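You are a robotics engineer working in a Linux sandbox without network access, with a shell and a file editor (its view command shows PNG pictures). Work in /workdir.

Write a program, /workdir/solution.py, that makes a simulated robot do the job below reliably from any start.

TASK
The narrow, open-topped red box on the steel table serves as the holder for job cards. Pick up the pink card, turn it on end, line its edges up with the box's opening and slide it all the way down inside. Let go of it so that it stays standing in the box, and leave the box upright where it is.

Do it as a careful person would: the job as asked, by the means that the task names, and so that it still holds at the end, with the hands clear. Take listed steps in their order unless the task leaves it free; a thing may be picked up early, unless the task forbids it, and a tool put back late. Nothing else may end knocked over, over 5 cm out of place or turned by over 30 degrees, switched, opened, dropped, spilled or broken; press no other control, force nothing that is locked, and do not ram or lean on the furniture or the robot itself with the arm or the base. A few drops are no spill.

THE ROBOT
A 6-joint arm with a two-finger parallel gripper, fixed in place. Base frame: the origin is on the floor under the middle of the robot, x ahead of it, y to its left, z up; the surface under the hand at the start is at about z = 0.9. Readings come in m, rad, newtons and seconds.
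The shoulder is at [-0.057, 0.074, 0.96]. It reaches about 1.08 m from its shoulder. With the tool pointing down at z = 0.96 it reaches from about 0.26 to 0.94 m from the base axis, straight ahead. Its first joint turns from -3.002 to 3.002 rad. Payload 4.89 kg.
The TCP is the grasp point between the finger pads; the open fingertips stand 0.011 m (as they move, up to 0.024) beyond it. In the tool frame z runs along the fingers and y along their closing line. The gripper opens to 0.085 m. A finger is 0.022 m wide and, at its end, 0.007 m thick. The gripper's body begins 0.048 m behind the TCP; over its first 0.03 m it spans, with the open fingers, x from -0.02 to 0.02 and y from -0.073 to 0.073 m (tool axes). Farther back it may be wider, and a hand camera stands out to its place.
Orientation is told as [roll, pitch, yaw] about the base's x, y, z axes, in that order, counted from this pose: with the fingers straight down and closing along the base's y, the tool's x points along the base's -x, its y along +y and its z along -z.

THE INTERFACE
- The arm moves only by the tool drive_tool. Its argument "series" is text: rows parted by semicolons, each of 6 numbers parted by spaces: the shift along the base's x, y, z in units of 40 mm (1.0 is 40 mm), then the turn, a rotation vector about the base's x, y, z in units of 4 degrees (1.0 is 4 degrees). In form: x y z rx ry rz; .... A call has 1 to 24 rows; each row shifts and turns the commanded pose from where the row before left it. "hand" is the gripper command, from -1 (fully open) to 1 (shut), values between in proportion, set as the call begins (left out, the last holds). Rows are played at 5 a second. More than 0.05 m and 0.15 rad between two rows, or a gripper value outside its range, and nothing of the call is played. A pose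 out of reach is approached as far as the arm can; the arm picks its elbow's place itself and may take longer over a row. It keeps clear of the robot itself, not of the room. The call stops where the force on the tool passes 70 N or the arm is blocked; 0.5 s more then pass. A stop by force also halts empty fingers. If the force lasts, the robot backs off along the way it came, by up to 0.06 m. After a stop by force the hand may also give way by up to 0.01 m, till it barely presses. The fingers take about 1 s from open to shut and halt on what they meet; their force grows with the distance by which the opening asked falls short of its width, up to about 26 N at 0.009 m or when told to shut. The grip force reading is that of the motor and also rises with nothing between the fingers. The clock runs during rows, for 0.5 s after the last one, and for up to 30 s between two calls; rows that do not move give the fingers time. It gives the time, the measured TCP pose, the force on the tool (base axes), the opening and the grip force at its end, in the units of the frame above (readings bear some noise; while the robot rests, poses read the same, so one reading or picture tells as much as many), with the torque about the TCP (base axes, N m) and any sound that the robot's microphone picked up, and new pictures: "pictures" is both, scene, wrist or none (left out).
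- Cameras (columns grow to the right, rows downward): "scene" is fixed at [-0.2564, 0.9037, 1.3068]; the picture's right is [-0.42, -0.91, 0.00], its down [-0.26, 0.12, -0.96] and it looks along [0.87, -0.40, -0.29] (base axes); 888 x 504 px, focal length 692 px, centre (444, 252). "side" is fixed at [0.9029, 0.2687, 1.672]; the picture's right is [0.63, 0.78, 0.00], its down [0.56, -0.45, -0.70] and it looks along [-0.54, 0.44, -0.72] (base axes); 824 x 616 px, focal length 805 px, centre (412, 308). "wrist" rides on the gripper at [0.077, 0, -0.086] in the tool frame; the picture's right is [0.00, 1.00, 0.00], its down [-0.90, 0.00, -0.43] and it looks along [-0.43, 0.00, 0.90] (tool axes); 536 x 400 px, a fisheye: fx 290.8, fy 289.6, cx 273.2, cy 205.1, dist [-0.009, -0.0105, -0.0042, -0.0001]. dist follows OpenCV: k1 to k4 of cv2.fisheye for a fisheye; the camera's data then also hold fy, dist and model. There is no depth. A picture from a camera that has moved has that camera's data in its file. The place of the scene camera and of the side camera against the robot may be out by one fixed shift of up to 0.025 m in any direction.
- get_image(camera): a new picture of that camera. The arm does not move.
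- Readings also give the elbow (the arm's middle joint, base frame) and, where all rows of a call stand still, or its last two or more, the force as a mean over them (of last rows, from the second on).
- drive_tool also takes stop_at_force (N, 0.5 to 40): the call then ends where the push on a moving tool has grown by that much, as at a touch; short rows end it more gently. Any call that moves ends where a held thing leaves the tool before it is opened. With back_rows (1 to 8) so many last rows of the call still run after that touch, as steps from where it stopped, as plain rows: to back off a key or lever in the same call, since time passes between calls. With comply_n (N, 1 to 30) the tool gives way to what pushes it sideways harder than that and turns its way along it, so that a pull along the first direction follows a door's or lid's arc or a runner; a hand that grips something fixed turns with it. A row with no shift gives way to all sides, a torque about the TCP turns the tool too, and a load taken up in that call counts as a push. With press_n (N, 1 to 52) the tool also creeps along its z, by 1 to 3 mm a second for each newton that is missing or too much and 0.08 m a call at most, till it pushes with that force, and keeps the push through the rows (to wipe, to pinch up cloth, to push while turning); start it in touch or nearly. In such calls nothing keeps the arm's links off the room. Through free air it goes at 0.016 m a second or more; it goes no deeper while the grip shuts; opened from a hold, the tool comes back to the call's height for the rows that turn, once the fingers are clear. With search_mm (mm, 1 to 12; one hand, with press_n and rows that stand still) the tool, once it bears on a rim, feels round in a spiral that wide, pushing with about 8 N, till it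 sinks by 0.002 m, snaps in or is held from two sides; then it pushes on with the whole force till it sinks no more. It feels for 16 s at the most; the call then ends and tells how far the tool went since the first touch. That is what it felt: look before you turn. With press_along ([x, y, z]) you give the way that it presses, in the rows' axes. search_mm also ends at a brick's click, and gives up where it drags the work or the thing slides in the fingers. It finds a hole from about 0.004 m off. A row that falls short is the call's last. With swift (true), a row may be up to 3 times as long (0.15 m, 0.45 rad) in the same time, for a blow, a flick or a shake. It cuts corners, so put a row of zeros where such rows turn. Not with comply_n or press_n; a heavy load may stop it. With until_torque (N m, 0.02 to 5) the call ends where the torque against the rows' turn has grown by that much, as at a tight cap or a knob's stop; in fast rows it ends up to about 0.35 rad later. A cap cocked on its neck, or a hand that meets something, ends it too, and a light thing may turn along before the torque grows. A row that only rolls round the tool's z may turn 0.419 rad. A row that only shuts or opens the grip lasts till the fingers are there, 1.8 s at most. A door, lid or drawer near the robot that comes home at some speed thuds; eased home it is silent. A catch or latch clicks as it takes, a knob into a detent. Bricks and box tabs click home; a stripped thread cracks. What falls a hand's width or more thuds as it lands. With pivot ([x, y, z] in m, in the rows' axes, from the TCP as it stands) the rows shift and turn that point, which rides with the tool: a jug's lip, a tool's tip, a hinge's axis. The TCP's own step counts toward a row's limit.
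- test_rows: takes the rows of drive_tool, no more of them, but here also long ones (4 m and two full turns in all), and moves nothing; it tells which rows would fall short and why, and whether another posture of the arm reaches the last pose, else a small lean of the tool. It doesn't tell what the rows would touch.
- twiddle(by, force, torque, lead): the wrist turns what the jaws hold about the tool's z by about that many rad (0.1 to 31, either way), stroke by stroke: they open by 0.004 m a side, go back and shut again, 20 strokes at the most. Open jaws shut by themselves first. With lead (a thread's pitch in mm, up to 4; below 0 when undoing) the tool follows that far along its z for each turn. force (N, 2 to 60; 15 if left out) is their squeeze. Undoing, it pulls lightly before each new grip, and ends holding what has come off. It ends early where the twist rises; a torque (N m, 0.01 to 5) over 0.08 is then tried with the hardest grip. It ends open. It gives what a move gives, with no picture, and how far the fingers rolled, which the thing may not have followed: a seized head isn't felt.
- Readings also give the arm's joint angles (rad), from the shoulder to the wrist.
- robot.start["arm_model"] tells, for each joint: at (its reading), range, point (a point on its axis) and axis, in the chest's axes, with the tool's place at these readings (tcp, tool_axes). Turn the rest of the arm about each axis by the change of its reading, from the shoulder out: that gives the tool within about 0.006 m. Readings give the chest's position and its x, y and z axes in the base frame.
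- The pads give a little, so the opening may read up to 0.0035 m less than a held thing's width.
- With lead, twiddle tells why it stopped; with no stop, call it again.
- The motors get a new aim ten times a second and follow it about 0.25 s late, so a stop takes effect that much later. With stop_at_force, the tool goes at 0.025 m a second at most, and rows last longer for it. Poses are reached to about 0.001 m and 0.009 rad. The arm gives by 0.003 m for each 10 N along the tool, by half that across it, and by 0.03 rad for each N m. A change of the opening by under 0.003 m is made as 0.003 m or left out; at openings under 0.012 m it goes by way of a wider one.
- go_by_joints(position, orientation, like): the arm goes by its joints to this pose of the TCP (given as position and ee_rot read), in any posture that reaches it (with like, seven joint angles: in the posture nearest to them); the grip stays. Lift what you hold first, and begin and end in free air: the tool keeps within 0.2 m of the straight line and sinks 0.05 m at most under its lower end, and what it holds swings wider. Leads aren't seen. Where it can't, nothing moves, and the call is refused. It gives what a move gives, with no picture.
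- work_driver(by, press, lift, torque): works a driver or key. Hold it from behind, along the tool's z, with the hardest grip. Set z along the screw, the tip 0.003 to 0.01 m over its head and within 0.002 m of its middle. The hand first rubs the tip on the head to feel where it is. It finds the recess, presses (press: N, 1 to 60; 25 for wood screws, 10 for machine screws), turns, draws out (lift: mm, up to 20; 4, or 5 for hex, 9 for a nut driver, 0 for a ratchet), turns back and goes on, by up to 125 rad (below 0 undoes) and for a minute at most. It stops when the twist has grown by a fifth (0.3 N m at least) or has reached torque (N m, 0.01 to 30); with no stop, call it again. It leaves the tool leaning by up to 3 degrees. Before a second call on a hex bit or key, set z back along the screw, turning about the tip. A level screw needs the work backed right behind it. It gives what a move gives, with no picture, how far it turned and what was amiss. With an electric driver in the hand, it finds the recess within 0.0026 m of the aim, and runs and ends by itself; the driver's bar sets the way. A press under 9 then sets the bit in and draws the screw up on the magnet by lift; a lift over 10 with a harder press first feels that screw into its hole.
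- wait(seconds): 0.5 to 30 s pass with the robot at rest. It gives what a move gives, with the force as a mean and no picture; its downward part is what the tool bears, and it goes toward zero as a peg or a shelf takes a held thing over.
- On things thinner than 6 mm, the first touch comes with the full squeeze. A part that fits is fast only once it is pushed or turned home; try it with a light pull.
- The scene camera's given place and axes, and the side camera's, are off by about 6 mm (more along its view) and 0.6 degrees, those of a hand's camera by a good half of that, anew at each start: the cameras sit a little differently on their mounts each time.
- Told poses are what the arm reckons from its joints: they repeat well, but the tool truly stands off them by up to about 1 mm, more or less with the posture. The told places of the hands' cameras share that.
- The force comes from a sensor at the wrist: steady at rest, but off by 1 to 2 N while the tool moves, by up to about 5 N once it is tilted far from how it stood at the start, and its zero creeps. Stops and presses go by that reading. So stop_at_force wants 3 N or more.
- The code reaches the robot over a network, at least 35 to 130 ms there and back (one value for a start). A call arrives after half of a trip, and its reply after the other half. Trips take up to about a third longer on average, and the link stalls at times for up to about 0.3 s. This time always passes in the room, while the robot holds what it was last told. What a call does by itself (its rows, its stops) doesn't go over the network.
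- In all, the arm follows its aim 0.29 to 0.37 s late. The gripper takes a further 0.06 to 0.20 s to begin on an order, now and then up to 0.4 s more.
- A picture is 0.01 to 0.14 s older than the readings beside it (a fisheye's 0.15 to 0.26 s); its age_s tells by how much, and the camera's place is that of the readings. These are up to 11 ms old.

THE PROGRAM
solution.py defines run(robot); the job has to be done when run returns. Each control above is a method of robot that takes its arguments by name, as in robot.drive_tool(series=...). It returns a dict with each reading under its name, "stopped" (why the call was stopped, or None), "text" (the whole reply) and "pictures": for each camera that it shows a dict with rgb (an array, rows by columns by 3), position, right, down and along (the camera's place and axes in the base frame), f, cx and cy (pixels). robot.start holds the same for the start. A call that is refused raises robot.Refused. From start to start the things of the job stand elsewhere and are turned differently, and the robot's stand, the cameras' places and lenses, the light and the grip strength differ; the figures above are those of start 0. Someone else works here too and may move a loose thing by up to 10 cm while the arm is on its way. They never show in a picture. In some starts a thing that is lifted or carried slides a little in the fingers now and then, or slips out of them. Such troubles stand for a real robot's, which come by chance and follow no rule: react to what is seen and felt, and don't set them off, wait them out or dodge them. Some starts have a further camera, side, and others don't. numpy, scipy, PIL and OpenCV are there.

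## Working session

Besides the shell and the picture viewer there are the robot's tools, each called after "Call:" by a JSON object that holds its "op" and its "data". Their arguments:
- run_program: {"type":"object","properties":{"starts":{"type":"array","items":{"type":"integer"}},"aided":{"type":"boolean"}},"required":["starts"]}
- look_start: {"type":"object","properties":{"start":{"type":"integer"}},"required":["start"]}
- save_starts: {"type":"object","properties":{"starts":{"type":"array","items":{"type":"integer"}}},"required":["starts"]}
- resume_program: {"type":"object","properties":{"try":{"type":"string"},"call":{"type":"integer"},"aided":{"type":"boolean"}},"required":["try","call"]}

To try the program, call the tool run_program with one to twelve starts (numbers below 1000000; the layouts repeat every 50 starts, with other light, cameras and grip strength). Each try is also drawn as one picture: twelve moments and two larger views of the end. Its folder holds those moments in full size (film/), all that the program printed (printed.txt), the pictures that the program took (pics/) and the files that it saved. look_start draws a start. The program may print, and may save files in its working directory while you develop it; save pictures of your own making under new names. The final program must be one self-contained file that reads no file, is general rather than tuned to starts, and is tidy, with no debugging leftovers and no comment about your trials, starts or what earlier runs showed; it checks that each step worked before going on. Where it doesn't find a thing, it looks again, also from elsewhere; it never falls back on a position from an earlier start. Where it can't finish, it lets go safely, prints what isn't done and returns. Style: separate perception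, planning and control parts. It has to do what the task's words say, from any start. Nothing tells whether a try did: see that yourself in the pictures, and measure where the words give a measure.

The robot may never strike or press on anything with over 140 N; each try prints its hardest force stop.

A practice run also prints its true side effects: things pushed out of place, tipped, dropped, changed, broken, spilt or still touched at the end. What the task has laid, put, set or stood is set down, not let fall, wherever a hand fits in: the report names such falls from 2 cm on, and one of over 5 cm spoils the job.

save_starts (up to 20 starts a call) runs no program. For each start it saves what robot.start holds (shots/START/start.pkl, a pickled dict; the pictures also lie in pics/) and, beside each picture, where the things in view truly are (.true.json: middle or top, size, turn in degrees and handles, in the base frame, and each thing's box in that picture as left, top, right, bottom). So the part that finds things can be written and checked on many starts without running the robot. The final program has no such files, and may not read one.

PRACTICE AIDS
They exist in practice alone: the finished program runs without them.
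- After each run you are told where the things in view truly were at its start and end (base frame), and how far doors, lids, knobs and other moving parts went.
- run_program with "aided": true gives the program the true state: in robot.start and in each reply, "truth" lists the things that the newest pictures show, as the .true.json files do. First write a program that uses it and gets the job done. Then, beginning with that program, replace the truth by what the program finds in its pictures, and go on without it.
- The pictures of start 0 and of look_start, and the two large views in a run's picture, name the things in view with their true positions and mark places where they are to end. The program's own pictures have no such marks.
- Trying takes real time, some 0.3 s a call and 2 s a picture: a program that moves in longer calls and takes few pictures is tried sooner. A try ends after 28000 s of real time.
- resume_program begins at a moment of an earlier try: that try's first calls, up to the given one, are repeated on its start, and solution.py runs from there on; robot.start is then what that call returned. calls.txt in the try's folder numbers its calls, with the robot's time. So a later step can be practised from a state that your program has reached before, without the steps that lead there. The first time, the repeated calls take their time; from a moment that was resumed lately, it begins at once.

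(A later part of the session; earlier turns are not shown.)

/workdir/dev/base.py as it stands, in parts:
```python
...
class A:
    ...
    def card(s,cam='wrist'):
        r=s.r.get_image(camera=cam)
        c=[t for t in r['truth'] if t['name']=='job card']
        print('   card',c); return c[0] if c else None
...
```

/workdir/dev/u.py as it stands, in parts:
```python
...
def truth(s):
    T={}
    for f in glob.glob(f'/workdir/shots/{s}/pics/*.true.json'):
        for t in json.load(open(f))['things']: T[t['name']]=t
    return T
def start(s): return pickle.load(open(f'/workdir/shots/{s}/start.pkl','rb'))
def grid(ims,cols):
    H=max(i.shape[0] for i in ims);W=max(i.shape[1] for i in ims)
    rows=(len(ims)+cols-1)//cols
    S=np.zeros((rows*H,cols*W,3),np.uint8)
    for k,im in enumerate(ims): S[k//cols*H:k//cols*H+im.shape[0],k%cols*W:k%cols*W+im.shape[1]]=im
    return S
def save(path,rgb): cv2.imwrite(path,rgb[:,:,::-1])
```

```bash
mkdir -p /workdir/src; cd /workdir; cat > src/a_geometry.py <<'E'
"""Stand the pink job card on end in the red box.

The card is too thin to be pinched off the table, so the fingertips slide it part way over the
table's edge. There it is taken by its faces, turned on end, lined up with the box's opening,
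lowered until it meets the box's floor, and let go leaning lightly towards one long wall.

Parts: geometry, perception, planning, control. Units are m, rad, N and s, in the base frame.
"""
import itertools
from typing import NamedTuple

import cv2
import numpy as np
from scipy import ndimage
from scipy.spatial.transform import Rotation

# ======================================================================================
# Geometry
# ======================================================================================

UP = np.array([0.0, 0.0, 1.0])
TOOL_DOWN = np.diag([-1.0, 1.0, -1.0])
TABLE_Z = 0.9
FULL_OPENING = 0.085

CARD_HALF = np.array([0.0635, 0.038, 0.001])    # along, across, through
BOX_HALF = np.array([0.070, 0.033, 0.039])
OPENING_HALF = np.array([0.065, 0.028])         # clear space inside the box
RIM_HALF = np.array([0.0705, 0.029])            # outer outline of its pale rim
RIM_HEIGHT = 0.077
FLOOR_HEIGHT = 0.003


def unit(vector):
    return vector / np.linalg.norm(vector, axis=-1, keepdims=True)


def turn(axis, angle):
    return Rotation.from_rotvec(np.asarray(axis, float) * angle).as_matrix()


def wrap(angle, period=2 * np.pi):
    return (angle + period / 2) % period - period / 2


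def lattice(*axes):
    """All combinations of the given coordinates, one to a row."""
    return np.array(list(itertools.product(*axes)), float)


class Pose(NamedTuple):
    """A place and a matrix whose columns are the axes. A card's x runs along it, its z through
    it; a box's origin is under its middle; the table edge's x points in over the table."""
    p: np.ndarray
    R: np.ndarray

    @staticmethod
    def flat(x, y, yaw, z=0.0):
        return Pose(np.array([x, y, z], float), turn(UP, yaw))

    @property
    def yaw(self):
        return np.arctan2(self.R[1, 0], self.R[0, 0])

    def __matmul__(self, other):
        return Pose(self.p + self.R @ other.p, self.R @ other.R)

    def inverse(self):
        return Pose(-self.R.T @ self.p, self.R.T)

    def to_base(self, points):
        return np.asarray(points) @ self.R.T + self.p

    def to_local(self, points):
        return (np.asarray(points) - self.p) @ self.R

    def shifted(self, shift):
        return Pose(self.p + shift, self.R)

    def turn_to(self, other):
        return Rotation.from_matrix(other.R @ self.R.T).as_rotvec()

    def towards(self, other, share):
        return Pose(self.p + share * (other.p - self.p), turn(self.turn_to(other), share) @ self.R)

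    def nearest_twin(self, other):
        """This pose or the same turned half round its z, whichever points more like the other."""
        return self if self.R[:, 0] @ other.R[:, 0] >= 0 else self @ Pose.flat(0, 0, np.pi)


def fingertip_reach(opening):
    """How far the fingertips stand beyond the TCP."""
    return np.interp(opening, [0.0, 0.043, 0.056, FULL_OPENING], [0.024, 0.0223, 0.020, 0.011])


E
cat > src/b_perception.py <<'E'
# ======================================================================================
# Perception
# ======================================================================================

class View:
    """One picture with its camera model. For the wrist camera the hand is masked out."""

    def __init__(self, picture, shift=0.0, tool=None, opening=0.0):
        self.rgb = np.asarray(picture["rgb"], np.float32)
        axes = np.column_stack([picture["right"], picture["down"], picture["along"]])
        self.pose = Pose(np.asarray(picture["position"], float) + shift, axes)
        self.focal = np.array([picture["f"], picture.get("fy", picture["f"])])
        self.centre = np.array([picture["cx"], picture["cy"]]) - 0.5
        self.dist = picture.get("dist")
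        self.usable = np.ones(self.rgb.shape[:2], np.float32)
        if tool is not None:
            self._mask_hand(tool, opening)

    def project(self, points):
        """Pixels of the points, and whether they lie in the lens's field."""
        local = self.pose.to_local(points)
        radius = np.hypot(local[..., 0], local[..., 1]) + 1e-9
        angle = np.arctan2(radius, local[..., 2])
        if self.dist is None:
            bent = np.tan(np.minimum(angle, 1.4))
        else:
            bent = angle * np.polyval([*self.dist[::-1], 1.0], np.minimum(angle, 1.4) ** 2)
        return self.centre + self.focal * local[..., :2] * (bent / radius)[..., None], angle < 1.0

    def ray(self, pixel):
        """Direction of a pixel; the fisheye's small distortion is left out."""
        flat = (np.asarray(pixel, float) - self.centre) / self.focal
        radius = np.linalg.norm(flat) + 1e-9
        angle = np.arctan(radius) if self.dist is None else radius
        return self.pose.R @ np.append(flat / radius * np.sin(angle), np.cos(angle))

    def sample(self, points, image=None):
        """Values of the picture (or of a map made from it) at a 2-D array of points, and where
        they are seen."""
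        pixels, in_field = self.project(points)
        pixels = pixels.astype(np.float32)
        values = cv2.remap(self.rgb if image is None else image, pixels, None, cv2.INTER_LINEAR)
        return values, in_field & (cv2.remap(self.usable, pixels, None, cv2.INTER_LINEAR) > 0.99)

    def _mask_hand(self, tool, opening):
        inner, tip = opening / 2, fingertip_reach(opening)
        finger = lattice([-0.012, 0.012], [inner, inner + 0.016], [tip - 0.04, tip])
        linkage = np.vstack([
            lattice([-0.02, 0.02], [inner - 0.003, inner + 0.031], [tip - 0.042]),
            lattice([-0.02, 0.02], [0.005, 0.06], [-0.08])])
        palm = lattice([-0.025, 0.025], [0.0, 0.04], [-0.08, -0.05])
        for part, side in itertools.product((finger, linkage, palm), (1, -1)):
            pixels, _ = self.project(tool.to_base(part * [1, side, 1]))
            cv2.fillConvexPoly(self.usable, cv2.convexHull(pixels.astype(np.int32)), 0.0)
        self.usable = cv2.erode(self.usable, np.ones((11, 11), np.uint8))


class Patch(NamedTuple):
    """A square raster on the x-y plane of a pose; columns run along x and rows along y."""
    plane: Pose
    half: float
    cell: float

    @property
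    def ticks(self):
        count = int(round(self.half / self.cell))
        return np.arange(-count, count + 1) * self.cell

    def points(self):
        x, y = np.meshgrid(self.ticks, self.ticks)
        return self.plane.to_base(np.stack([x, y, np.zeros_like(x)], -1))

    def read(self, raster, points):
        """Values of the raster at the points; zero off the patch."""
        cells = (self.plane.to_local(points) - self.ticks[0]) / self.cell
        return ndimage.map_coordinates(raster, [cells[..., 1], cells[..., 0]], order=0)


class Sighting(NamedTuple):
    pose: Pose
    support: float      # share of the visible outline that the picture bears out
    visible: float      # share of the outline in view
    scale: float        # seen size over true size


def ramp(values, low, high):
    return np.clip((values - low) / (high - low), 0.0, 1.0)


def magenta(rgb):
    """Above zero for pink, about zero for grey, white and beige."""
    logs = np.log(rgb + 8.0)
    return logs[..., 0] + logs[..., 2] - 2 * logs[..., 1]


def redness(rgb):
    red, green, blue = np.moveaxis(rgb, -1, 0)
    strong = ramp((red - np.maximum(green, blue)) / (red + 15.0), 0.25, 0.5)
    not_orange = 1.0 - ramp((green - blue) / (red + 15.0), 0.16, 0.26)
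    return (strong * not_orange).astype(np.float32)


def strongest_falls(profiles, offsets):
    """For each profile, the offset at which it falls fastest, and by how much it falls there."""
    fall = -ndimage.gaussian_filter1d(profiles, 1.5, axis=1, order=1, mode="nearest")
    peak = np.clip(fall.argmax(1), 1, len(offsets) - 2)
    before, at, after = (fall[np.arange(len(fall)), peak + k] for k in (-1, 0, 1))
    between = 0.5 * (after - before) / np.maximum(2 * at - before - after, 1e-6)
    step = offsets[1] - offsets[0]
    return offsets[peak] + np.clip(between, -1, 1) * step, 4 * at


def robust_solve(matrix, target, weights, tolerance):
    """Damped least squares that gives outliers little say."""
    solution = np.zeros(matrix.shape[1])
    for width in (4, 2, 1, 1, 1):
        trust = weights / (1 + ((target - matrix @ solution) / (width * tolerance)) ** 2) ** 2
        normal = matrix.T @ (matrix * trust[:, None])
        normal += np.diag(1e-3 * np.diag(normal) + 1e-9)
        solution = np.linalg.solve(normal, matrix.T @ (trust * target))
    return solution


def fit_outline(view, pose, half, brightness, min_fall):
    """Slide, turn and scale a rectangle in its plane until it lies where brightness(colours)
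    falls off outwards."""
    spots, normals = [], []
    for axis, side in itertools.product((0, 1), (1, -1)):
        normal, along = side * np.eye(3)[axis], np.eye(3)[1 - axis]
        for offset in np.arange(-half[1 - axis] + 0.006, half[1 - axis] - 0.005, 0.004):
            spots.append(normal * half[axis] + along * offset)
            normals.append(normal)
    spots, normals = np.array(spots), np.array(normals)
    matrix = np.column_stack([normals[:, :2], np.cross(spots, normals)[:, 2],
                              (spots * normals).sum(1)])
    pixel = np.linalg.norm(pose.p - view.pose.p) / view.focal[0]
    tolerance, scale = max(0.0012, 1.5 * pixel), 1.0
    for reach in (0.010, 0.007, 0.004, 0.004):
        offsets = np.linspace(-1, 1, 25) * max(reach, 5 * pixel)
        colours, seen = view.sample(pose.to_base(
            scale * spots[:, None] + offsets[:, None] * normals[:, None]))
        seen = seen.all(1)
        places, falls = strongest_falls(brightness(colours), offsets)
        weights = seen * ramp(falls, 0.5 * min_fall, 2 * min_fall)
        step = robust_solve(matrix, places, weights, tolerance)
        pose = pose @ Pose.flat(*step[:3])
        scale = float(np.clip(scale + step[3], 0.8, 1.25))
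    agree = seen & (falls > min_fall) & (np.abs(places - matrix @ step) < 1.5 * tolerance)
    return Sighting(pose, agree.sum() / max(seen.sum(), 1), seen.mean(), scale)


def fit_card(view, guess):
    """Refine a guess of the card's pose; None if what is there isn't the card."""
    face = lattice(np.linspace(-0.05, 0.05, 11), np.linspace(-0.028, 0.028, 7), [0.0])[None]
    colours, seen = view.sample(guess.to_base(face))
    if seen.mean() < 0.3:
        return None
    colour = np.median(colours[seen], 0)

    def likeness(rgb):
        unlike = np.linalg.norm(rgb - colour, axis=-1) / np.linalg.norm(colour)
        return -np.hypot(unlike, 0.5 * np.minimum(np.abs(magenta(rgb) - magenta(colour)), 0.2))

    found = fit_outline(view, guess, CARD_HALF, likeness, 0.025)
    colours, seen = view.sample(found.pose.to_base(face))
    plain = (likeness(colours)[seen] > -0.25).mean() if seen.any() else 0.0
    pink = magenta(colour) > 0.03 or colour.min() > 240
    good = pink and plain > 0.7 and found.support > 0.6 and found.visible > 0.4
    return found if good and abs(found.scale - 1) < 0.15 else None


def find_card(view, plane, radius, angles=np.arange(0, np.pi, np.pi / 30)):
    """Search the given plane around its origin for the card."""
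    patch = Patch(plane, radius + 0.09, 0.003)
    colours, seen = view.sample(patch.points(), cv2.GaussianBlur(view.rgb, (0, 0), 0.8))
    if not seen.any():
        return None
    level = np.percentile(colours[seen].mean(-1), 30)
    pink = np.maximum(ramp(magenta(colours), 0.0, 0.07), ramp(colours.min(-1), 235, 245))
    pale = ramp(colours[..., 1:].min(-1) / level, 1.05, 1.6)
    evidence = np.where(seen, pink * pale - 0.4, 0.0).astype(np.float32)

    kernel_points = Patch(Pose.flat(0, 0, 0), 0.09, patch.cell).points()
    scores = []
    for angle in angles:
        outside = (np.abs(kernel_points @ turn(UP, angle)) - CARD_HALF)[..., :2].max(-1)
        inner, ring = outside < 0, (outside > 0.002) & (outside < 0.014)
        kernel = inner / inner.sum() - 0.7 * ring / ring.sum()
        scores.append(cv2.filter2D(evidence, -1, kernel.astype(np.float32),
                                   borderType=cv2.BORDER_CONSTANT))
    best, best_angle = np.max(scores, 0), angles[np.argmax(scores, 0)]
    x, y = np.meshgrid(patch.ticks, patch.ticks)
    best[np.hypot(x, y) > radius] = 0.0
    for _ in range(4):
        at = np.unravel_index(best.argmax(), best.shape)
        if best[at] < 0.15:
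            break
        found = fit_card(view, plane @ Pose.flat(x[at], y[at], best_angle[at]))
        if found:
            return found
        best[np.hypot(x - x[at], y - y[at]) < 0.03] = 0.0
    return None


def card_plane(point):
    """The plane of the upper face of a card that lies on the table."""
    return Pose.flat(point[0], point[1], 0.0, TABLE_Z + 2 * CARD_HALF[2])


def box_walls():
    """Points on the box's outer walls: places, normals, areas and how red the print is there."""
    places, normals, areas, reds = [], [], [], []
    heights = np.arange(0.005, RIM_HEIGHT, 0.0096)
    for axis, side, height in itertools.product((0, 1), (1, -1), heights):
        normal, along = side * np.eye(3)[axis], np.eye(3)[1 - axis]
        taper = ramp(height, 0.045, RIM_HEIGHT) * np.array([0.001, 0.005])
        half, count = BOX_HALF[:2] - taper, (6, 12)[axis]
        upper = height > 0.045
        for share in (np.arange(count) + 0.5) / count * 2 - 1:
            places.append(normal * half[axis] + along * share * half[1 - axis] + height * UP)
            normals.append(unit(normal + UP * upper * (0.03, 0.15)[axis]))
            areas.append(0.0096 * 2 * half[1 - axis] / count)
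            reds.append(1.0 if upper else (0.25, 0.65)[axis])
    return np.array(places), np.array(normals), np.array(areas), np.array(reds)


BOX_WALLS = box_walls()


def box_scores(view, red, guesses):
    """For rows of (x, y, yaw): how much red the box would explain, and how much it should."""
    places, normals, areas, reds = BOX_WALLS
    turns = Rotation.from_rotvec(np.outer(guesses[:, 2], UP)).as_matrix()
    origins = np.column_stack([guesses[:, :2], np.full(len(guesses), TABLE_Z)])
    points = np.einsum("gij,kj->gki", turns, places) + origins[:, None]
    to_camera = view.pose.p - points
    facing = (np.einsum("gij,kj->gki", turns, normals) * unit(to_camera)).sum(-1)
    values, seen = view.sample(points, red)
    weights = seen * areas * np.maximum(facing, 0) / (to_camera ** 2).sum(-1)
    return (weights * reds * (2 * values - reds)).sum(1), (weights * reds ** 2).sum(1)


def match_box(view, near, radius):
    """The box pose around a point that best explains the red in the picture, and how well."""
    red = cv2.GaussianBlur(redness(view.rgb), (0, 0), 1.0)
    span = np.arange(-radius, radius + 1e-6, 0.015)
    guesses = lattice(span + near[0], span + near[1], np.arange(0, np.pi, np.pi / 12))
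    leaders = guesses[np.argsort(-box_scores(view, red, guesses)[0])[:5]]
    for step in (0.006, 0.003, 0.003, 0.0015, 0.0015):
        moves = lattice(*[[-1, 0, 1]] * 3) * [step, step, 16 * step]
        guesses = leaders[:, None] + moves
        scores, expected = box_scores(view, red, guesses.reshape(-1, 3))
        leaders = guesses[np.arange(len(leaders)), scores.reshape(len(leaders), -1).argmax(1)]
    best = scores.argmax()
    quality = scores[best] / (expected[best] + 1e-4)
    return Pose.flat(*guesses.reshape(-1, 3)[best], TABLE_Z), quality


def spot_boxes(view, reach=1.25):
    """Rough poses of red things on the table that look like the box, with a quality each."""
    blobs = cv2.morphologyEx((redness(view.rgb) * view.usable > 0.5).astype(np.uint8),
                             cv2.MORPH_CLOSE, np.ones((7, 7), np.uint8))
    _, _, stats, middles = cv2.connectedComponentsWithStats(blobs)
    found = []
    for (_, _, width, height, area), middle in zip(stats[1:], middles[1:]):
        ray = view.ray(middle)
        distance = (TABLE_Z + 0.05 - view.pose.p[2]) / min(ray[2], -1e-3)
        place, pixel = view.pose.p + distance * ray, distance / view.focal[0]
        sized = area * pixel ** 2 > 0.0007 and 0.05 < max(width, height) * pixel < 0.24
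        if sized and np.hypot(*place[:2]) < reach:
            found.append(match_box(view, place, 0.075))
    return [(pose, quality) for pose, quality in found if quality > 0.35]


def find_box(view, near, radius):
    """The box's pose from a close view: its red walls give a guess, its pale rim the fit."""
    guess, quality = match_box(view, near, radius)
    rim = fit_outline(view, guess.shifted(RIM_HEIGHT * UP), RIM_HALF,
                      lambda rgb: np.log(rgb[..., 1] + 10.0), 0.08)
    good = quality > 0.3 and rim.support > 0.55 and rim.visible > 0.6 and abs(rim.scale - 1) < 0.06
    return rim.pose.shifted(-RIM_HEIGHT * UP) if good else None


E
cat > dev/t_start.py <<'E'
import sys,time; sys.path.insert(0,'/workdir/dev')
from u import *
exec(open('/workdir/src/a_geometry.py').read()+open('/workdir/src/b_perception.py').read())
def tool(d): return Pose(np.array(d['position']),Rotation.from_euler('xyz',d['ee_rot']).as_matrix()@TOOL_DOWN)
for s in range(30):
    d=start(s); T=truth(s); c=T['job card']; b=T.get('tea box'); line='%2d'%s; t0=time.time()
    for cam in ('scene','side','wrist'):
        v=View(d['pictures'][cam],0.0,tool(d) if cam=='wrist' else None,d['gripper_width'])
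        f=find_card(v,card_plane([0.5,0.25]),0.8)
        line+=' | '+('card %4.0f %4.0f %4.1f s%.2f k%.2f'%(*(1000*(f.pose.p-c['centre'])[:2]),np.degrees(wrap(f.pose.yaw-np.radians(c['yaw']),np.pi)),f.support,f.scale) if f else 'card none                     ')
        bs=spot_boxes(v)
        for P,q in bs:
            line+=' box %4.0f %4.0f %3.0f q%.2f'%(*(1000*(P.p-b.get('top',b.get('centre')))[:2]),np.degrees(wrap(P.yaw-np.radians(b['yaw']),np.pi)),q) if b else ' box @%.2f %.2f q%.2f'%(*P.p[:2],q)
    print(line,'%.1fs'%(time.time()-t0))
E
python3 dev/t_start.py
```

```text
 0 | card   -1   19 -0.7 s1.00 k0.98 box   -1    9   1 q0.84 | card    6   22  0.2 s1.00 k1.01 box    1   24  -2 q0.84 | card   -3   -3 -0.2 s1.00 k1.01 1.8s
 1 | card  -16    0 -0.8 s1.00 k0.98 box  276 -1026  16 q0.45 box  -18  -11   0 q0.83 | card    7  -12 -0.6 s1.00 k1.01 box    2  -13   1 q0.90 | card  441  363 -61.7 s0.70 k0.98 box    3    6   0 q0.87 2.5s
 2 | card   22    1  1.2 s1.00 k1.05 box   25   10  -1 q1.00 | card    2   10 -0.2 s1.00 k1.01 box    5   17  -2 q0.91 | card    2    4  0.5 s1.00 k1.03 box   -1   14   2 q0.92 2.1s
 3 | card  852 -845 10.1 s0.65 k1.02 box    1    9   0 q0.96 | card   -5   45 -0.5 s0.62 k1.03 box   19   17  -1 q1.00 | card   -4   -1 -0.2 s1.00 k0.99 2.3s
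 4 | card   21    7  0.3 s1.00 k1.03 box   37    8  -2 q0.91 | card   16   -1 -0.1 s1.00 k1.01 box   10    3   1 q0.88 | card  376   76 51.2 s0.71 k1.07 box  -10   -0   6 q0.79 1.9s
 5 | card -749  147 30.3 s0.61 k1.12 box  -45   -5  -3 q0.91 | card  -21    1  0.3 s0.99 k1.01 box  -21    8   2 q0.87 | card  205 -457 -62.1 s0.67 k1.09 box    4   -3  -1 q0.78 1.8s
 6 | card   19  -13  0.1 s1.00 k0.99 box   22  -15   1 q0.91 | card    6  -11  0.9 s1.00 k1.02 box    0  -15   1 q0.93 | card   -0   -3  0.6 s1.00 k1.01 box   -0    3  -1 q0.85 1.8s
 7 | card    7  -26 -0.1 s1.00 k1.00 box    7  -24  -0 q0.85 | card   -5  -24 -0.2 s1.00 k1.02 box   -8  -25  -1 q0.76 | card   10   -4 -0.1 s1.00 k1.04 1.7s
 8 | card   14   -9 -0.3 s1.00 k1.04 box  178 -1120 -84 q0.42 box   24  -11   4 q0.96 | card    8   10 -0.4 s1.00 k1.01 box    4    8   1 q0.82 | card    5   -8 -0.2 s1.00 k0.98 box    4  -28 -15 q0.92 2.0s
 9 | card   15   -1 -0.1 s1.00 k1.01 box @0.41 0.79 q0.88 | card    9   13  0.3 s0.99 k1.01 box @0.42 0.79 q0.83 | card   -0    2 -0.4 s1.00 k1.02 box @0.41 0.79 q0.85 1.8s
10 | card   11    0 -0.8 s1.00 k1.03 box   19   -3  -0 q0.92 | card    8   12 -0.7 s1.00 k1.01 box   10   17  -2 q0.80 | card   -3    3 -0.4 s1.00 k1.02 box    8   22   7 q0.95 1.9s
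11 | card   23    4 -0.3 s1.00 k1.02 box   31    5  -1 q0.92 | card   12    4 -0.2 s1.00 k1.02 box   18    5  -1 q0.91 | card none                      2.1s
12 | card -277 -148  8.5 s0.65 k0.85 box  -16   27  -1 q0.97 | card  -14   17  0.3 s1.00 k1.01 box  -21   19   2 q0.80 | card   -5    1  0.0 s1.00 k1.00 box   -7    4  -0 q0.95 1.8s
13 | card   -4   -1 -0.9 s0.98 k1.02 box   -6   -2  -1 q0.88 | card    6  -19 -0.4 s1.00 k1.02 box    3  -18  -0 q0.73 | card none                      1.6s
14 | card    6  -21  0.3 s1.00 k1.03 box  242 -1145  22 q0.44 box   17  -24   1 q0.90 | card    8  -10 -0.2 s1.00 k1.01 box    7  -13  -1 q0.76 | card    0   -3  0.2 s1.00 k1.00 box    1    3  -1 q0.96 1.9s
15 | card   12   21 -0.4 s1.00 k1.01 box   11   31   0 q0.93 | card   15   13 -0.0 s1.00 k1.01 box    6   11   0 q0.83 | card   -5    3 -0.3 s1.00 k1.03 1.6s
16 | card   -8   10  0.5 s1.00 k1.03 box  -13   20   2 q0.91 | card   -6   10 -0.1 s1.00 k1.01 box   -5    3  -1 q0.80 | card  275  -61 -19.2 s0.63 k0.97 1.6s
17 | card -117 -323 80.4 s0.69 k1.02 box @0.38 0.61 q0.88 | card   18    4 -0.2 s1.00 k1.01 box @0.40 0.61 q0.84 | card none                      box @0.38 0.60 q0.93 1.7s
18 | card   11  -12 -0.8 s1.00 k1.03 box   82 -1792   8 q0.37 box   30  -13  -6 q0.92 | card   19    3 -0.2 s1.00 k1.01 box   19    8  -0 q0.72 | card    1    2 -0.1 s0.99 k1.00 box   -2   13   9 q0.83 2.1s
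19 | card   -3   11 -0.8 s0.98 k1.06 box  -20   55   1 q0.87 | card    8   -4  0.6 s0.99 k1.00 box   10  -17   1 q0.85 | card   -3   -4  0.3 s0.99 k1.01 2.1s
20 | card  -12    7 -0.4 s1.00 k1.02 box    1    7   3 q0.84 | card   -6    0 -0.4 s1.00 k1.00 box  -12    8  -2 q0.71 | card none                      box    9    4   3 q0.77 2.0s
21 | card   31   39 -0.7 s0.62 k1.00 box   19   -0  -3 q1.05 | card -696  -12 -65.2 s0.68 k0.96 box   15    9   1 q1.01 | card    5   -2 -0.0 s1.00 k1.01 box   -0   -1   4 q0.90 2.1s
22 | card   -8   15 -0.1 s1.00 k0.99 box @0.68 0.35 q0.94 | card  -13   -7 -0.3 s1.00 k1.01 box @0.68 0.34 q0.83 | card none                      2.1s
23 | card   14    9 -0.1 s1.00 k1.01 box   15   26  -2 q0.94 | card   20   11 -0.0 s1.00 k1.01 box   24    8   1 q0.92 | card   -2   -4 -0.2 s1.00 k1.02 box    5   -5   1 q0.82 1.9s
24 | card   11  -37 -0.3 s0.98 k1.05 box   17  -23   1 q1.03 | card   18    6 -0.1 s1.00 k1.01 box   14    4  -1 q0.78 | card    1    0 -0.0 s1.00 k1.00 1.8s
25 | card    4   -1 -0.6 s1.00 k1.02 box    7    3   1 q0.89 | card   19   -1  0.4 s1.00 k1.01 box   25   -5   1 q0.86 | card    5   -2 -0.0 s1.00 k1.02 box   10   11   6 q1.04 2.1s
26 | card   -5  -13 -0.2 s1.00 k1.03 box   -7   -9   1 q0.99 | card   -2  -17 -0.5 s1.00 k1.01 box   -7  -18  -1 q0.70 | card   -5   -1 -0.3 s1.00 k1.00 1.7s
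27 | card    9  -17 -0.2 s1.00 k1.01 box    6   -9   2 q0.99 | card   -5  -15 -0.1 s1.00 k1.00 box    0  -16   0 q0.81 | card    1    2 -0.1 s1.00 k1.02 box    1   12   0 q0.92 1.8s
28 | card -264  255 25.1 s0.62 k0.97 box @0.86 0.17 q0.86 | card   13  -10 -0.5 s0.99 k1.01 box @0.85 0.16 q0.85 | card   -1   -1 -0.0 s1.00 k1.01 1.7s
29 | card   16  -25 -0.5 s1.00 k0.98 box   24  -26   0 q0.79 | card    5    4  0.9 s1.00 k1.01 box    3   -2   0 q0.84 | card none                      1.7s
```

```bash
cd /workdir; cat > /tmp/c.py <<'E'
import sys,time; sys.path.insert(0,'/workdir/dev')
from u import *
exec(open('/workdir/src/a_geometry.py').read()+open('/workdir/src/b_perception.py').read())
def tool(d): return Pose(np.array(d['position']),Rotation.from_euler('xyz',d['ee_rot']).as_matrix()@TOOL_DOWN)
face = lattice(np.linspace(-0.05, 0.05, 11), np.linspace(-0.028, 0.028, 7), [0.0])[None]
good=[];bad=[];ims=[]
for s in range(30):
    d=start(s); T=truth(s); c=T['job card']
    for cam in ('scene','side','wrist'):
        v=View(d['pictures'][cam],0.0,tool(d) if cam=='wrist' else None,d['gripper_width'])
        g=find_card(v,card_plane(c['centre']),0.05)
        if g and g.support>0.9:
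            col,seen=v.sample(g.pose.to_base(face)); col=np.median(col[seen],0); l=np.log(col+8); good.append((l[0]-l[1],l[2]-l[1],col[1]))
        elif cam!='wrist': print('missed',s,cam,g)
        f=find_card(v,card_plane([0.5,0.25]),0.8)
        if f and f.support<0.9:
            col,seen=v.sample(f.pose.to_base(face)); col=np.median(col[seen],0); l=np.log(col+8); print(s,cam,col,'%.2f %.2f'%(l[0]-l[1],l[2]-l[1]))
            im=v.rgb.astype(np.uint8).copy(); px,_=v.project(f.pose.to_base(lattice([-1,1],[-1,1],[0])[[0,1,3,2]]*CARD_HALF)); cv2.polylines(im,[px.astype(np.int32)],True,(0,255,0),2)
            if cam=='wrist': im[v.usable<0.5,2]=160
            ims.append(cv2.resize(im,(440,280),interpolation=cv2.INTER_AREA))
good=np.array(good); print(np.percentile(good,[0,5,50,95,100],axis=0)); print(np.sort(good[:,0]+good[:,1])[:8]); print(good[np.argsort(good[:,1])[:6]])
save('/tmp/a.png',grid(ims,4))
E
python3 /tmp/c.py
```

```text
1 wrist [120.3027 118.0137 124.8438] 0.02 0.05
3 scene [126.5   117.998 120.5  ] 0.07 0.02
3 side [246.6582 199.6641 200.6562] 0.20 0.00
4 wrist [53.0596 51.0635 54.4121] 0.03 0.06
5 scene [101.0049 100.9473 107.2812] 0.00 0.06
5 wrist [118.8359 116.6821 123.8657] 0.02 0.06
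12 scene [130.7188 139.3125 158.8438] -0.06 0.12
16 wrist [137.2266 119.4111 110.9736] 0.13 -0.07
17 scene [97.6992 92.6992 94.75  ] 0.05 0.02
21 scene [203.3047 171.2285 182.25  ] 0.16 0.06
21 side [96.0918 91.3408 96.0605] 0.05 0.05
28 scene [137.3203 144.1875 160.4248] -0.05 0.10
[[  0.0306  -0.0556 143.6895]
 [  0.0776   0.0063 168.7821]
 [  0.1374   0.0393 194.6074]
 [  0.2144   0.0718 217.5299]
 [  0.2436   0.0865 246.8203]]
[0.0612 0.1002 0.1058 0.1074 0.1081 0.1096 0.114  0.1184]
[[  0.2207  -0.0556 197.2529]
 [  0.1437  -0.0435 195.8516]
 [  0.1816  -0.0045 187.9531]
 [  0.1782  -0.0021 177.8945]
 [  0.2102   0.0067 199.5361]
 [  0.192    0.008  205.0713]]
```

View /tmp/a.png

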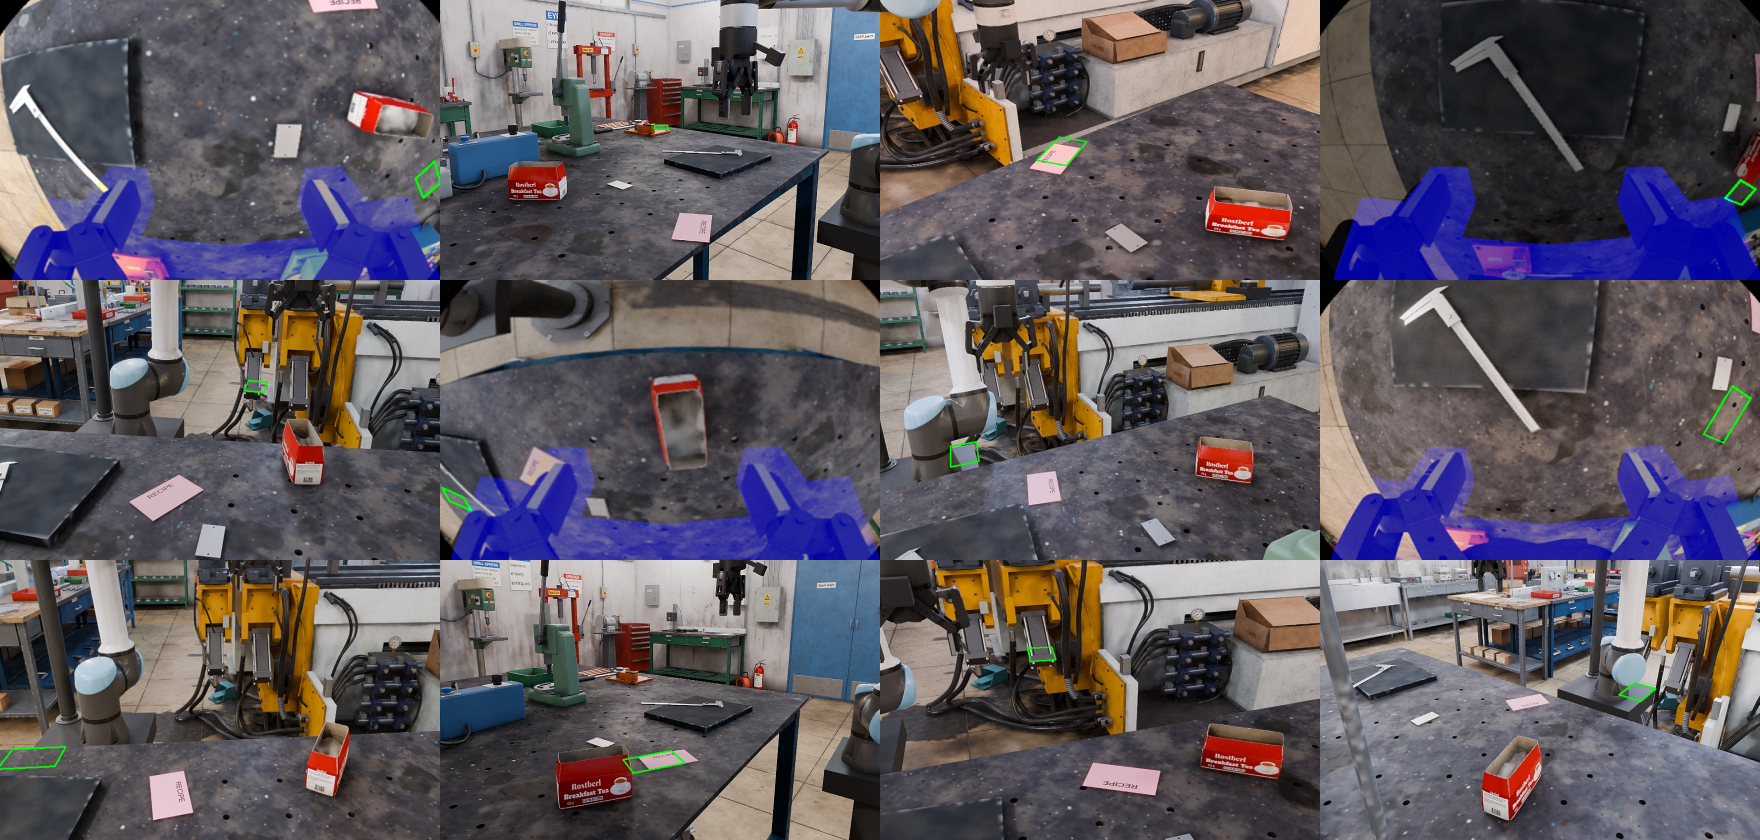

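```bash
cd /workdir; cat > /tmp/c.py <<'E'
import sys,time; sys.path.insert(0,'/workdir/dev')
from u import *
exec(open('/workdir/src/a_geometry.py').read()+open('/workdir/src/b_perception.py').read().replace("        if found:\n","        print('  cand',x[at],y[at],np.degrees(best_angle[at]),best[at],level,found and found[1:])\n        if found:\n").replace("    good = pink and","    print('   fit',pink,plain,found[1:])\n    good = pink and"))
for s,cam in ((3,'scene'),(5,'scene'),(21,'scene'),(3,'side')):
    d=start(s); T=truth(s); c=T['job card']; print(s,cam,np.array(c['centre'][:2])-[0.5,0.25],c['yaw'])
    f=find_card(View(d['pictures'][cam]),card_plane([0.5,0.25]),0.8)
E
python3 /tmp/c.py
```

```text
3 scene [-0.217  0.348] 121.0
   fit True 0.7922077922077922 (np.float64(0.6521739130434783), np.float64(1.0), 1.0190349361590165)
  cand 0.627 -0.489 131.99999999999997 0.5354864 61.780678 (np.float64(0.6521739130434783), np.float64(1.0), 1.0190349361590165)
5 scene [-0.007 -0.009] 144.0
   fit True 1.0 (np.float64(0.5108695652173914), np.float64(1.0), 1.0089115722657587)
  cand -0.231 0.41100000000000003 174.0 0.48124257 54.14353 None
   fit True 0.8051948051948052 (np.float64(0.5), np.float64(1.0), 0.9867780137273688)
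  cand -0.654 0.294 0.0 0.45674255 54.14353 None
   fit True 0.974025974025974 (np.float64(0.5869565217391305), np.float64(1.0), 0.9350600696083795)
  cand -0.258 0.168 96.0 0.45267755 54.14353 None
   fit True 0.7922077922077922 (np.float64(0.6086956521739131), np.float64(1.0), 1.1160723555938363)
  cand -0.75 0.135 174.0 0.4515842 54.14353 (np.float64(0.6086956521739131), np.float64(1.0), 1.1160723555938363)
21 scene [-0.056  0.314] -120.0
   fit True 0.6363636363636364 (np.float64(0.4891304347826087), np.float64(1.0), 1.0452996132597958)
  cand 0.645 -0.459 131.99999999999997 0.49405304 56.036777 None
   fit True 0.7792207792207793 (np.float64(0.5543478260869565), np.float64(1.0), 0.8600551250082398)
  cand 0.627 -0.432 119.99999999999999 0.46080112 56.036777 None
   fit True 0.7272727272727273 (np.float64(0.6195652173913043), np.float64(1.0), 1.001371057786447)
  cand -0.027 0.34800000000000003 59.99999999999999 0.4565919 56.036777 (np.float64(0.6195652173913043), np.float64(1.0), 1.001371057786447)
3 side [-0.217  0.348] 121.0
   fit True 0.7662337662337663 (np.float64(0.43478260869565216), np.float64(1.0), 0.9893180201065517)
  cand 0.14400000000000002 0.261 48.0 0.42358944 60.51442 None
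   fit True 0.961038961038961 (np.float64(0.5238095238095238), np.float64(0.6847826086956522), 0.9380384816734013)
  cand -0.156 -0.015 162.0 0.42092407 60.51442 None
   fit True 0.4155844155844156 (np.float64(0.4891304347826087), np.float64(1.0), 0.9753742897295885)
  cand -0.243 0.41100000000000003 90.0 0.41621384 60.51442 None
   fit True 0.7142857142857143 (np.float64(0.6195652173913043), np.float64(1.0), 1.026060804224102)
  cand -0.225 0.384 131.99999999999997 0.41075674 60.51442 (np.float64(0.6195652173913043), np.float64(1.0), 1.026060804224102)
```

```bash
cd /workdir; python3 - <<'E'
s=open('src/b_perception.py').read()
a=s.index('def find_card('); b=s.index('def card_plane')
s=s[:a]+'''def find_card(view, plane, radius, angles=np.arange(0, np.pi, np.pi / 24)):
    """Search the given plane around its origin for a plain, pale pink patch of the card's size."""
    patch = Patch(plane, radius + 0.09, 0.004)
    colours, seen = view.sample(patch.points(), cv2.GaussianBlur(view.rgb, (0, 0), 0.8))
    if not seen.any():
        return None
    pale = np.log(colours[..., 1:].min(-1) + 20.0) + 2 * np.clip(magenta(colours), -0.05, 0.15)
    pale = np.where(seen, pale - np.percentile(pale[seen], 40), 0.0).astype(np.float32)

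    def mean_over(image, region):
        return cv2.filter2D(image, -1, (region / region.sum()).astype(np.float32))

    kernel_points = Patch(Pose.flat(0, 0, 0), 0.09, patch.cell).points()
    scores = []
    for angle in angles:
        outside = (np.abs(kernel_points @ turn(UP, angle)) - CARD_HALF)[..., :2].max(-1)
        face, ring = outside < -0.002, (outside > 0.002) & (outside < 0.014)
        mean = mean_over(pale, face)
        spread = np.sqrt(np.maximum(mean_over(pale ** 2, face) - mean ** 2, 0.0))
        scores.append(mean - mean_over(pale, ring) - 0.5 * spread)
    best, best_angle = np.max(scores, 0), angles[np.argmax(scores, 0)]
    x, y = np.meshgrid(patch.ticks, patch.ticks)
    best[np.hypot(x, y) > radius] = 0.0
    for _ in range(6):
        at = np.unravel_index(best.argmax(), best.shape)
        if best[at] < 0.03:
            break
        found = fit_card(view, plane @ Pose.flat(x[at], y[at], best_angle[at]))
        if found:
            return found
        best[np.hypot(x - x[at], y - y[at]) < 0.03] = 0.0
    return None


'''+s[b:]
s=s.replace("pink = magenta(colour) > 0.03 or colour.min() > 240","pink = (magenta(colour) > 0.05 and colour[0] > colour[1]) or colour.min() > 240")
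s=s.replace("found.support > 0.6 and found.visible > 0.4","found.support > 0.8 and found.visible > 0.4")
s=s.replace("np.ones((11, 11), np.uint8))","np.ones((7, 7), np.uint8))")
open('src/b_perception.py','w').write(s)
E
python3 dev/t_start.py | sed -E 's/ box [^|]*q[0-9.]+//g'
```

```text
 0 | card   -1   19 -0.7 s1.00 k0.98 | card    6   22  0.2 s1.00 k1.01 | card   -3   -3 -0.2 s1.00 k1.01 2.6s
 1 | card  -16    0 -0.8 s1.00 k0.98 | card    7  -12 -0.6 s1.00 k1.01 | card none                      3.3s
 2 | card   22    1  1.2 s1.00 k1.05 | card    2   10 -0.2 s1.00 k1.01 | card    2    4  0.4 s1.00 k1.03 2.8s
 3 | card    8   13 -0.3 s1.00 k1.00 | card   15   12 -0.5 s1.00 k1.02 | card   -4   -1 -0.2 s1.00 k0.99 3.1s
 4 | card   21    7  0.3 s1.00 k1.03 | card   16   -1 -0.2 s1.00 k1.01 | card none                      2.7s
 5 | card  -34  -17 -0.3 s1.00 k1.04 | card  -21    1  0.3 s0.99 k1.01 | card none                      2.8s
 6 | card   19  -13  0.1 s1.00 k0.99 | card    6  -11  0.9 s1.00 k1.02 | card   -0   -3  0.6 s1.00 k1.01 2.7s
 7 | card    7  -26 -0.1 s1.00 k1.00 | card   -6  -24 -0.2 s1.00 k1.02 | card   10   -4 -0.1 s1.00 k1.04 2.6s
 8 | card   14   -9 -0.3 s1.00 k1.04 | card    8   10 -0.4 s1.00 k1.01 | card    5   -8 -0.2 s1.00 k0.99 3.1s
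 9 | card   15   -1 -0.1 s1.00 k1.01 | card    9   13  0.3 s0.99 k1.01 | card   -0    2 -0.4 s1.00 k1.02 2.7s
10 | card   11    0 -0.8 s1.00 k1.03 | card    8   12 -0.7 s1.00 k1.01 | card   -3    3 -0.4 s1.00 k1.02 2.9s
11 | card   23    4 -0.3 s1.00 k1.02 | card   12    4 -0.2 s1.00 k1.02 | card none                      3.0s
12 | card  -16   17 -0.3 s1.00 k1.02 | card  -14   17  0.3 s1.00 k1.01 | card   -5    1  0.0 s1.00 k1.00 2.9s
13 | card   -4   -1 -0.9 s0.98 k1.02 | card    6  -19 -0.4 s1.00 k1.02 | card none                      2.6s
14 | card none                      | card    8  -10 -0.2 s1.00 k1.01 | card    0   -3  0.2 s1.00 k1.00 2.9s
15 | card   12   21 -0.4 s1.00 k1.01 | card   15   13 -0.0 s1.00 k1.01 | card   -5    3 -0.3 s1.00 k1.03 2.8s
16 | card none                      | card   -6   10 -0.1 s1.00 k1.01 | card none                      2.7s
17 | card   10   15 -0.6 s1.00 k1.00 | card   18    4 -0.2 s1.00 k1.01 | card none                      2.9s
18 | card none                      | card   19    3 -0.2 s1.00 k1.01 | card    1    2 -0.1 s0.99 k1.00 3.2s
19 | card   -3   11 -0.8 s0.98 k1.06 | card    8   -4  0.6 s0.99 k1.00 | card   -3   -4  0.3 s0.99 k1.01 2.9s
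20 | card  -12    7 -0.4 s1.00 k1.02 | card   -6    0 -0.4 s1.00 k1.00 | card none                      2.9s
21 | card   13    7 -0.7 s1.00 k0.99 | card   20    4  0.3 s1.00 k1.01 | card    5   -2 -0.0 s1.00 k1.01 3.0s
22 | card   -8   15 -0.1 s1.00 k0.99 | card  -13   -7 -0.2 s1.00 k1.01 | card none                      2.9s
23 | card   14    9 -0.1 s1.00 k1.01 | card   20   11 -0.0 s1.00 k1.01 | card   -2   -4 -0.2 s1.00 k1.02 2.9s
24 | card   11  -37 -0.3 s0.98 k1.05 | card   18    6 -0.1 s1.00 k1.01 | card    1    0 -0.0 s1.00 k1.00 2.7s
25 | card    4   -1 -0.6 s1.00 k1.02 | card   19   -1  0.4 s1.00 k1.01 | card    5   -2  0.0 s1.00 k1.02 3.0s
26 | card   -5  -13 -0.2 s1.00 k1.03 | card   -2  -17 -0.5 s1.00 k1.01 | card   -5   -1 -0.3 s1.00 k1.00 2.9s
27 | card    9  -17 -0.2 s1.00 k1.01 | card   -5  -15 -0.1 s1.00 k1.00 | card    1    2 -0.1 s1.00 k1.02 2.9s
28 | card none                      | card   13  -10 -0.5 s0.99 k1.01 | card   -1   -1 -0.0 s1.00 k1.01 2.7s
29 | card   16  -25 -0.5 s1.00 k0.98 | card    5    4  0.9 s1.00 k1.01 | card none                      2.7s
```

```bash
cd /workdir; python3 - <<'E'
s=open('src/b_perception.py').read()
s=s.replace('''def redness(rgb):''','''def is_pink(rgb):
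    """Pink under any usual light, or burnt out to white."""
    red, green, blue = np.moveaxis(rgb, -1, 0)
    tinted = (magenta(rgb) > 0.05) & (red > 1.02 * green) & (blue > 0.88 * green)
    return (tinted & (red < 1.7 * green)) | (rgb.min(-1) > 240)


def redness(rgb):''')
s=s.replace("    pink = (magenta(colour) > 0.05 and colour[0] > colour[1]) or colour.min() > 240\n    good = pink and","    good = is_pink(colour) and")
s=s.replace("    best[np.hypot(x, y) > radius] = 0.0\n","""    best *= cv2.blur((is_pink(colours) & seen).astype(np.float32), (17, 17)) ** 2
    best[np.hypot(x, y) > radius] = 0.0
""")
s=s.replace("for _ in range(6):\n        at","for _ in range(10):\n        at")
open('src/b_perception.py','w').write(s)
E
python3 dev/t_start.py | sed -E 's/ box [^|]*q[0-9.]+//g' | awk -F'|' '{print $1, substr($2,1,16), substr($3,1,16), substr($4,1,16)}' | paste - - 
```

```text
 0   card   -1   19   card    6   22   card   -3   -3 	 1   card  -16    0   card    7  -12   card none      
 2   card   22    1   card    2   10   card    2    4 	 3   card    8   13   card   15   12   card   -4   -1 
 4   card   21    7   card   16   -1   card none      	 5   card  -34  -17   card  -21    1   card none      
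 6   card   19  -13   card    6  -11   card   -0   -3 	 7   card    7  -26   card   -6  -24   card   10   -4 
 8   card   14   -9   card    8   10   card    5   -8 	 9   card   15   -1   card    9   13   card   -0    2 
10   card   11    0   card    8   12   card   -3    3 	11   card   23    4   card   12    4   card none      
12   card  -16   17   card  -14   17   card   -5    1 	13   card   -4   -1   card    6  -19   card none      
14   card    6  -21   card    8  -10   card    0   -3 	15   card   12   21   card   15   13   card   -5    3 
16   card   -8   10   card   -6   10   card none      	17   card   10   15   card   18    4   card none      
18   card   11  -12   card   19    3   card    1    2 	19   card   -3   11   card    8   -4   card   -3   -4 
20   card  -12    7   card   -6    0   card none      	21   card   13    7   card   20    4   card    5   -2 
22   card   -8   15   card  -13   -7   card none      	23   card   14    9   card   20   11   card   -2   -4 
24   card   11  -37   card   18    6   card    1    0 	25   card    4   -1   card   19   -1   card    5   -2 
26   card   -5  -13   card   -2  -17   card   -5   -1 	27   card    9  -17   card   -5  -15   card    1    2 
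28   card   33    9   card   13  -10   card   -1   -1 	29   card   16  -25   card    5    4   card none      
```

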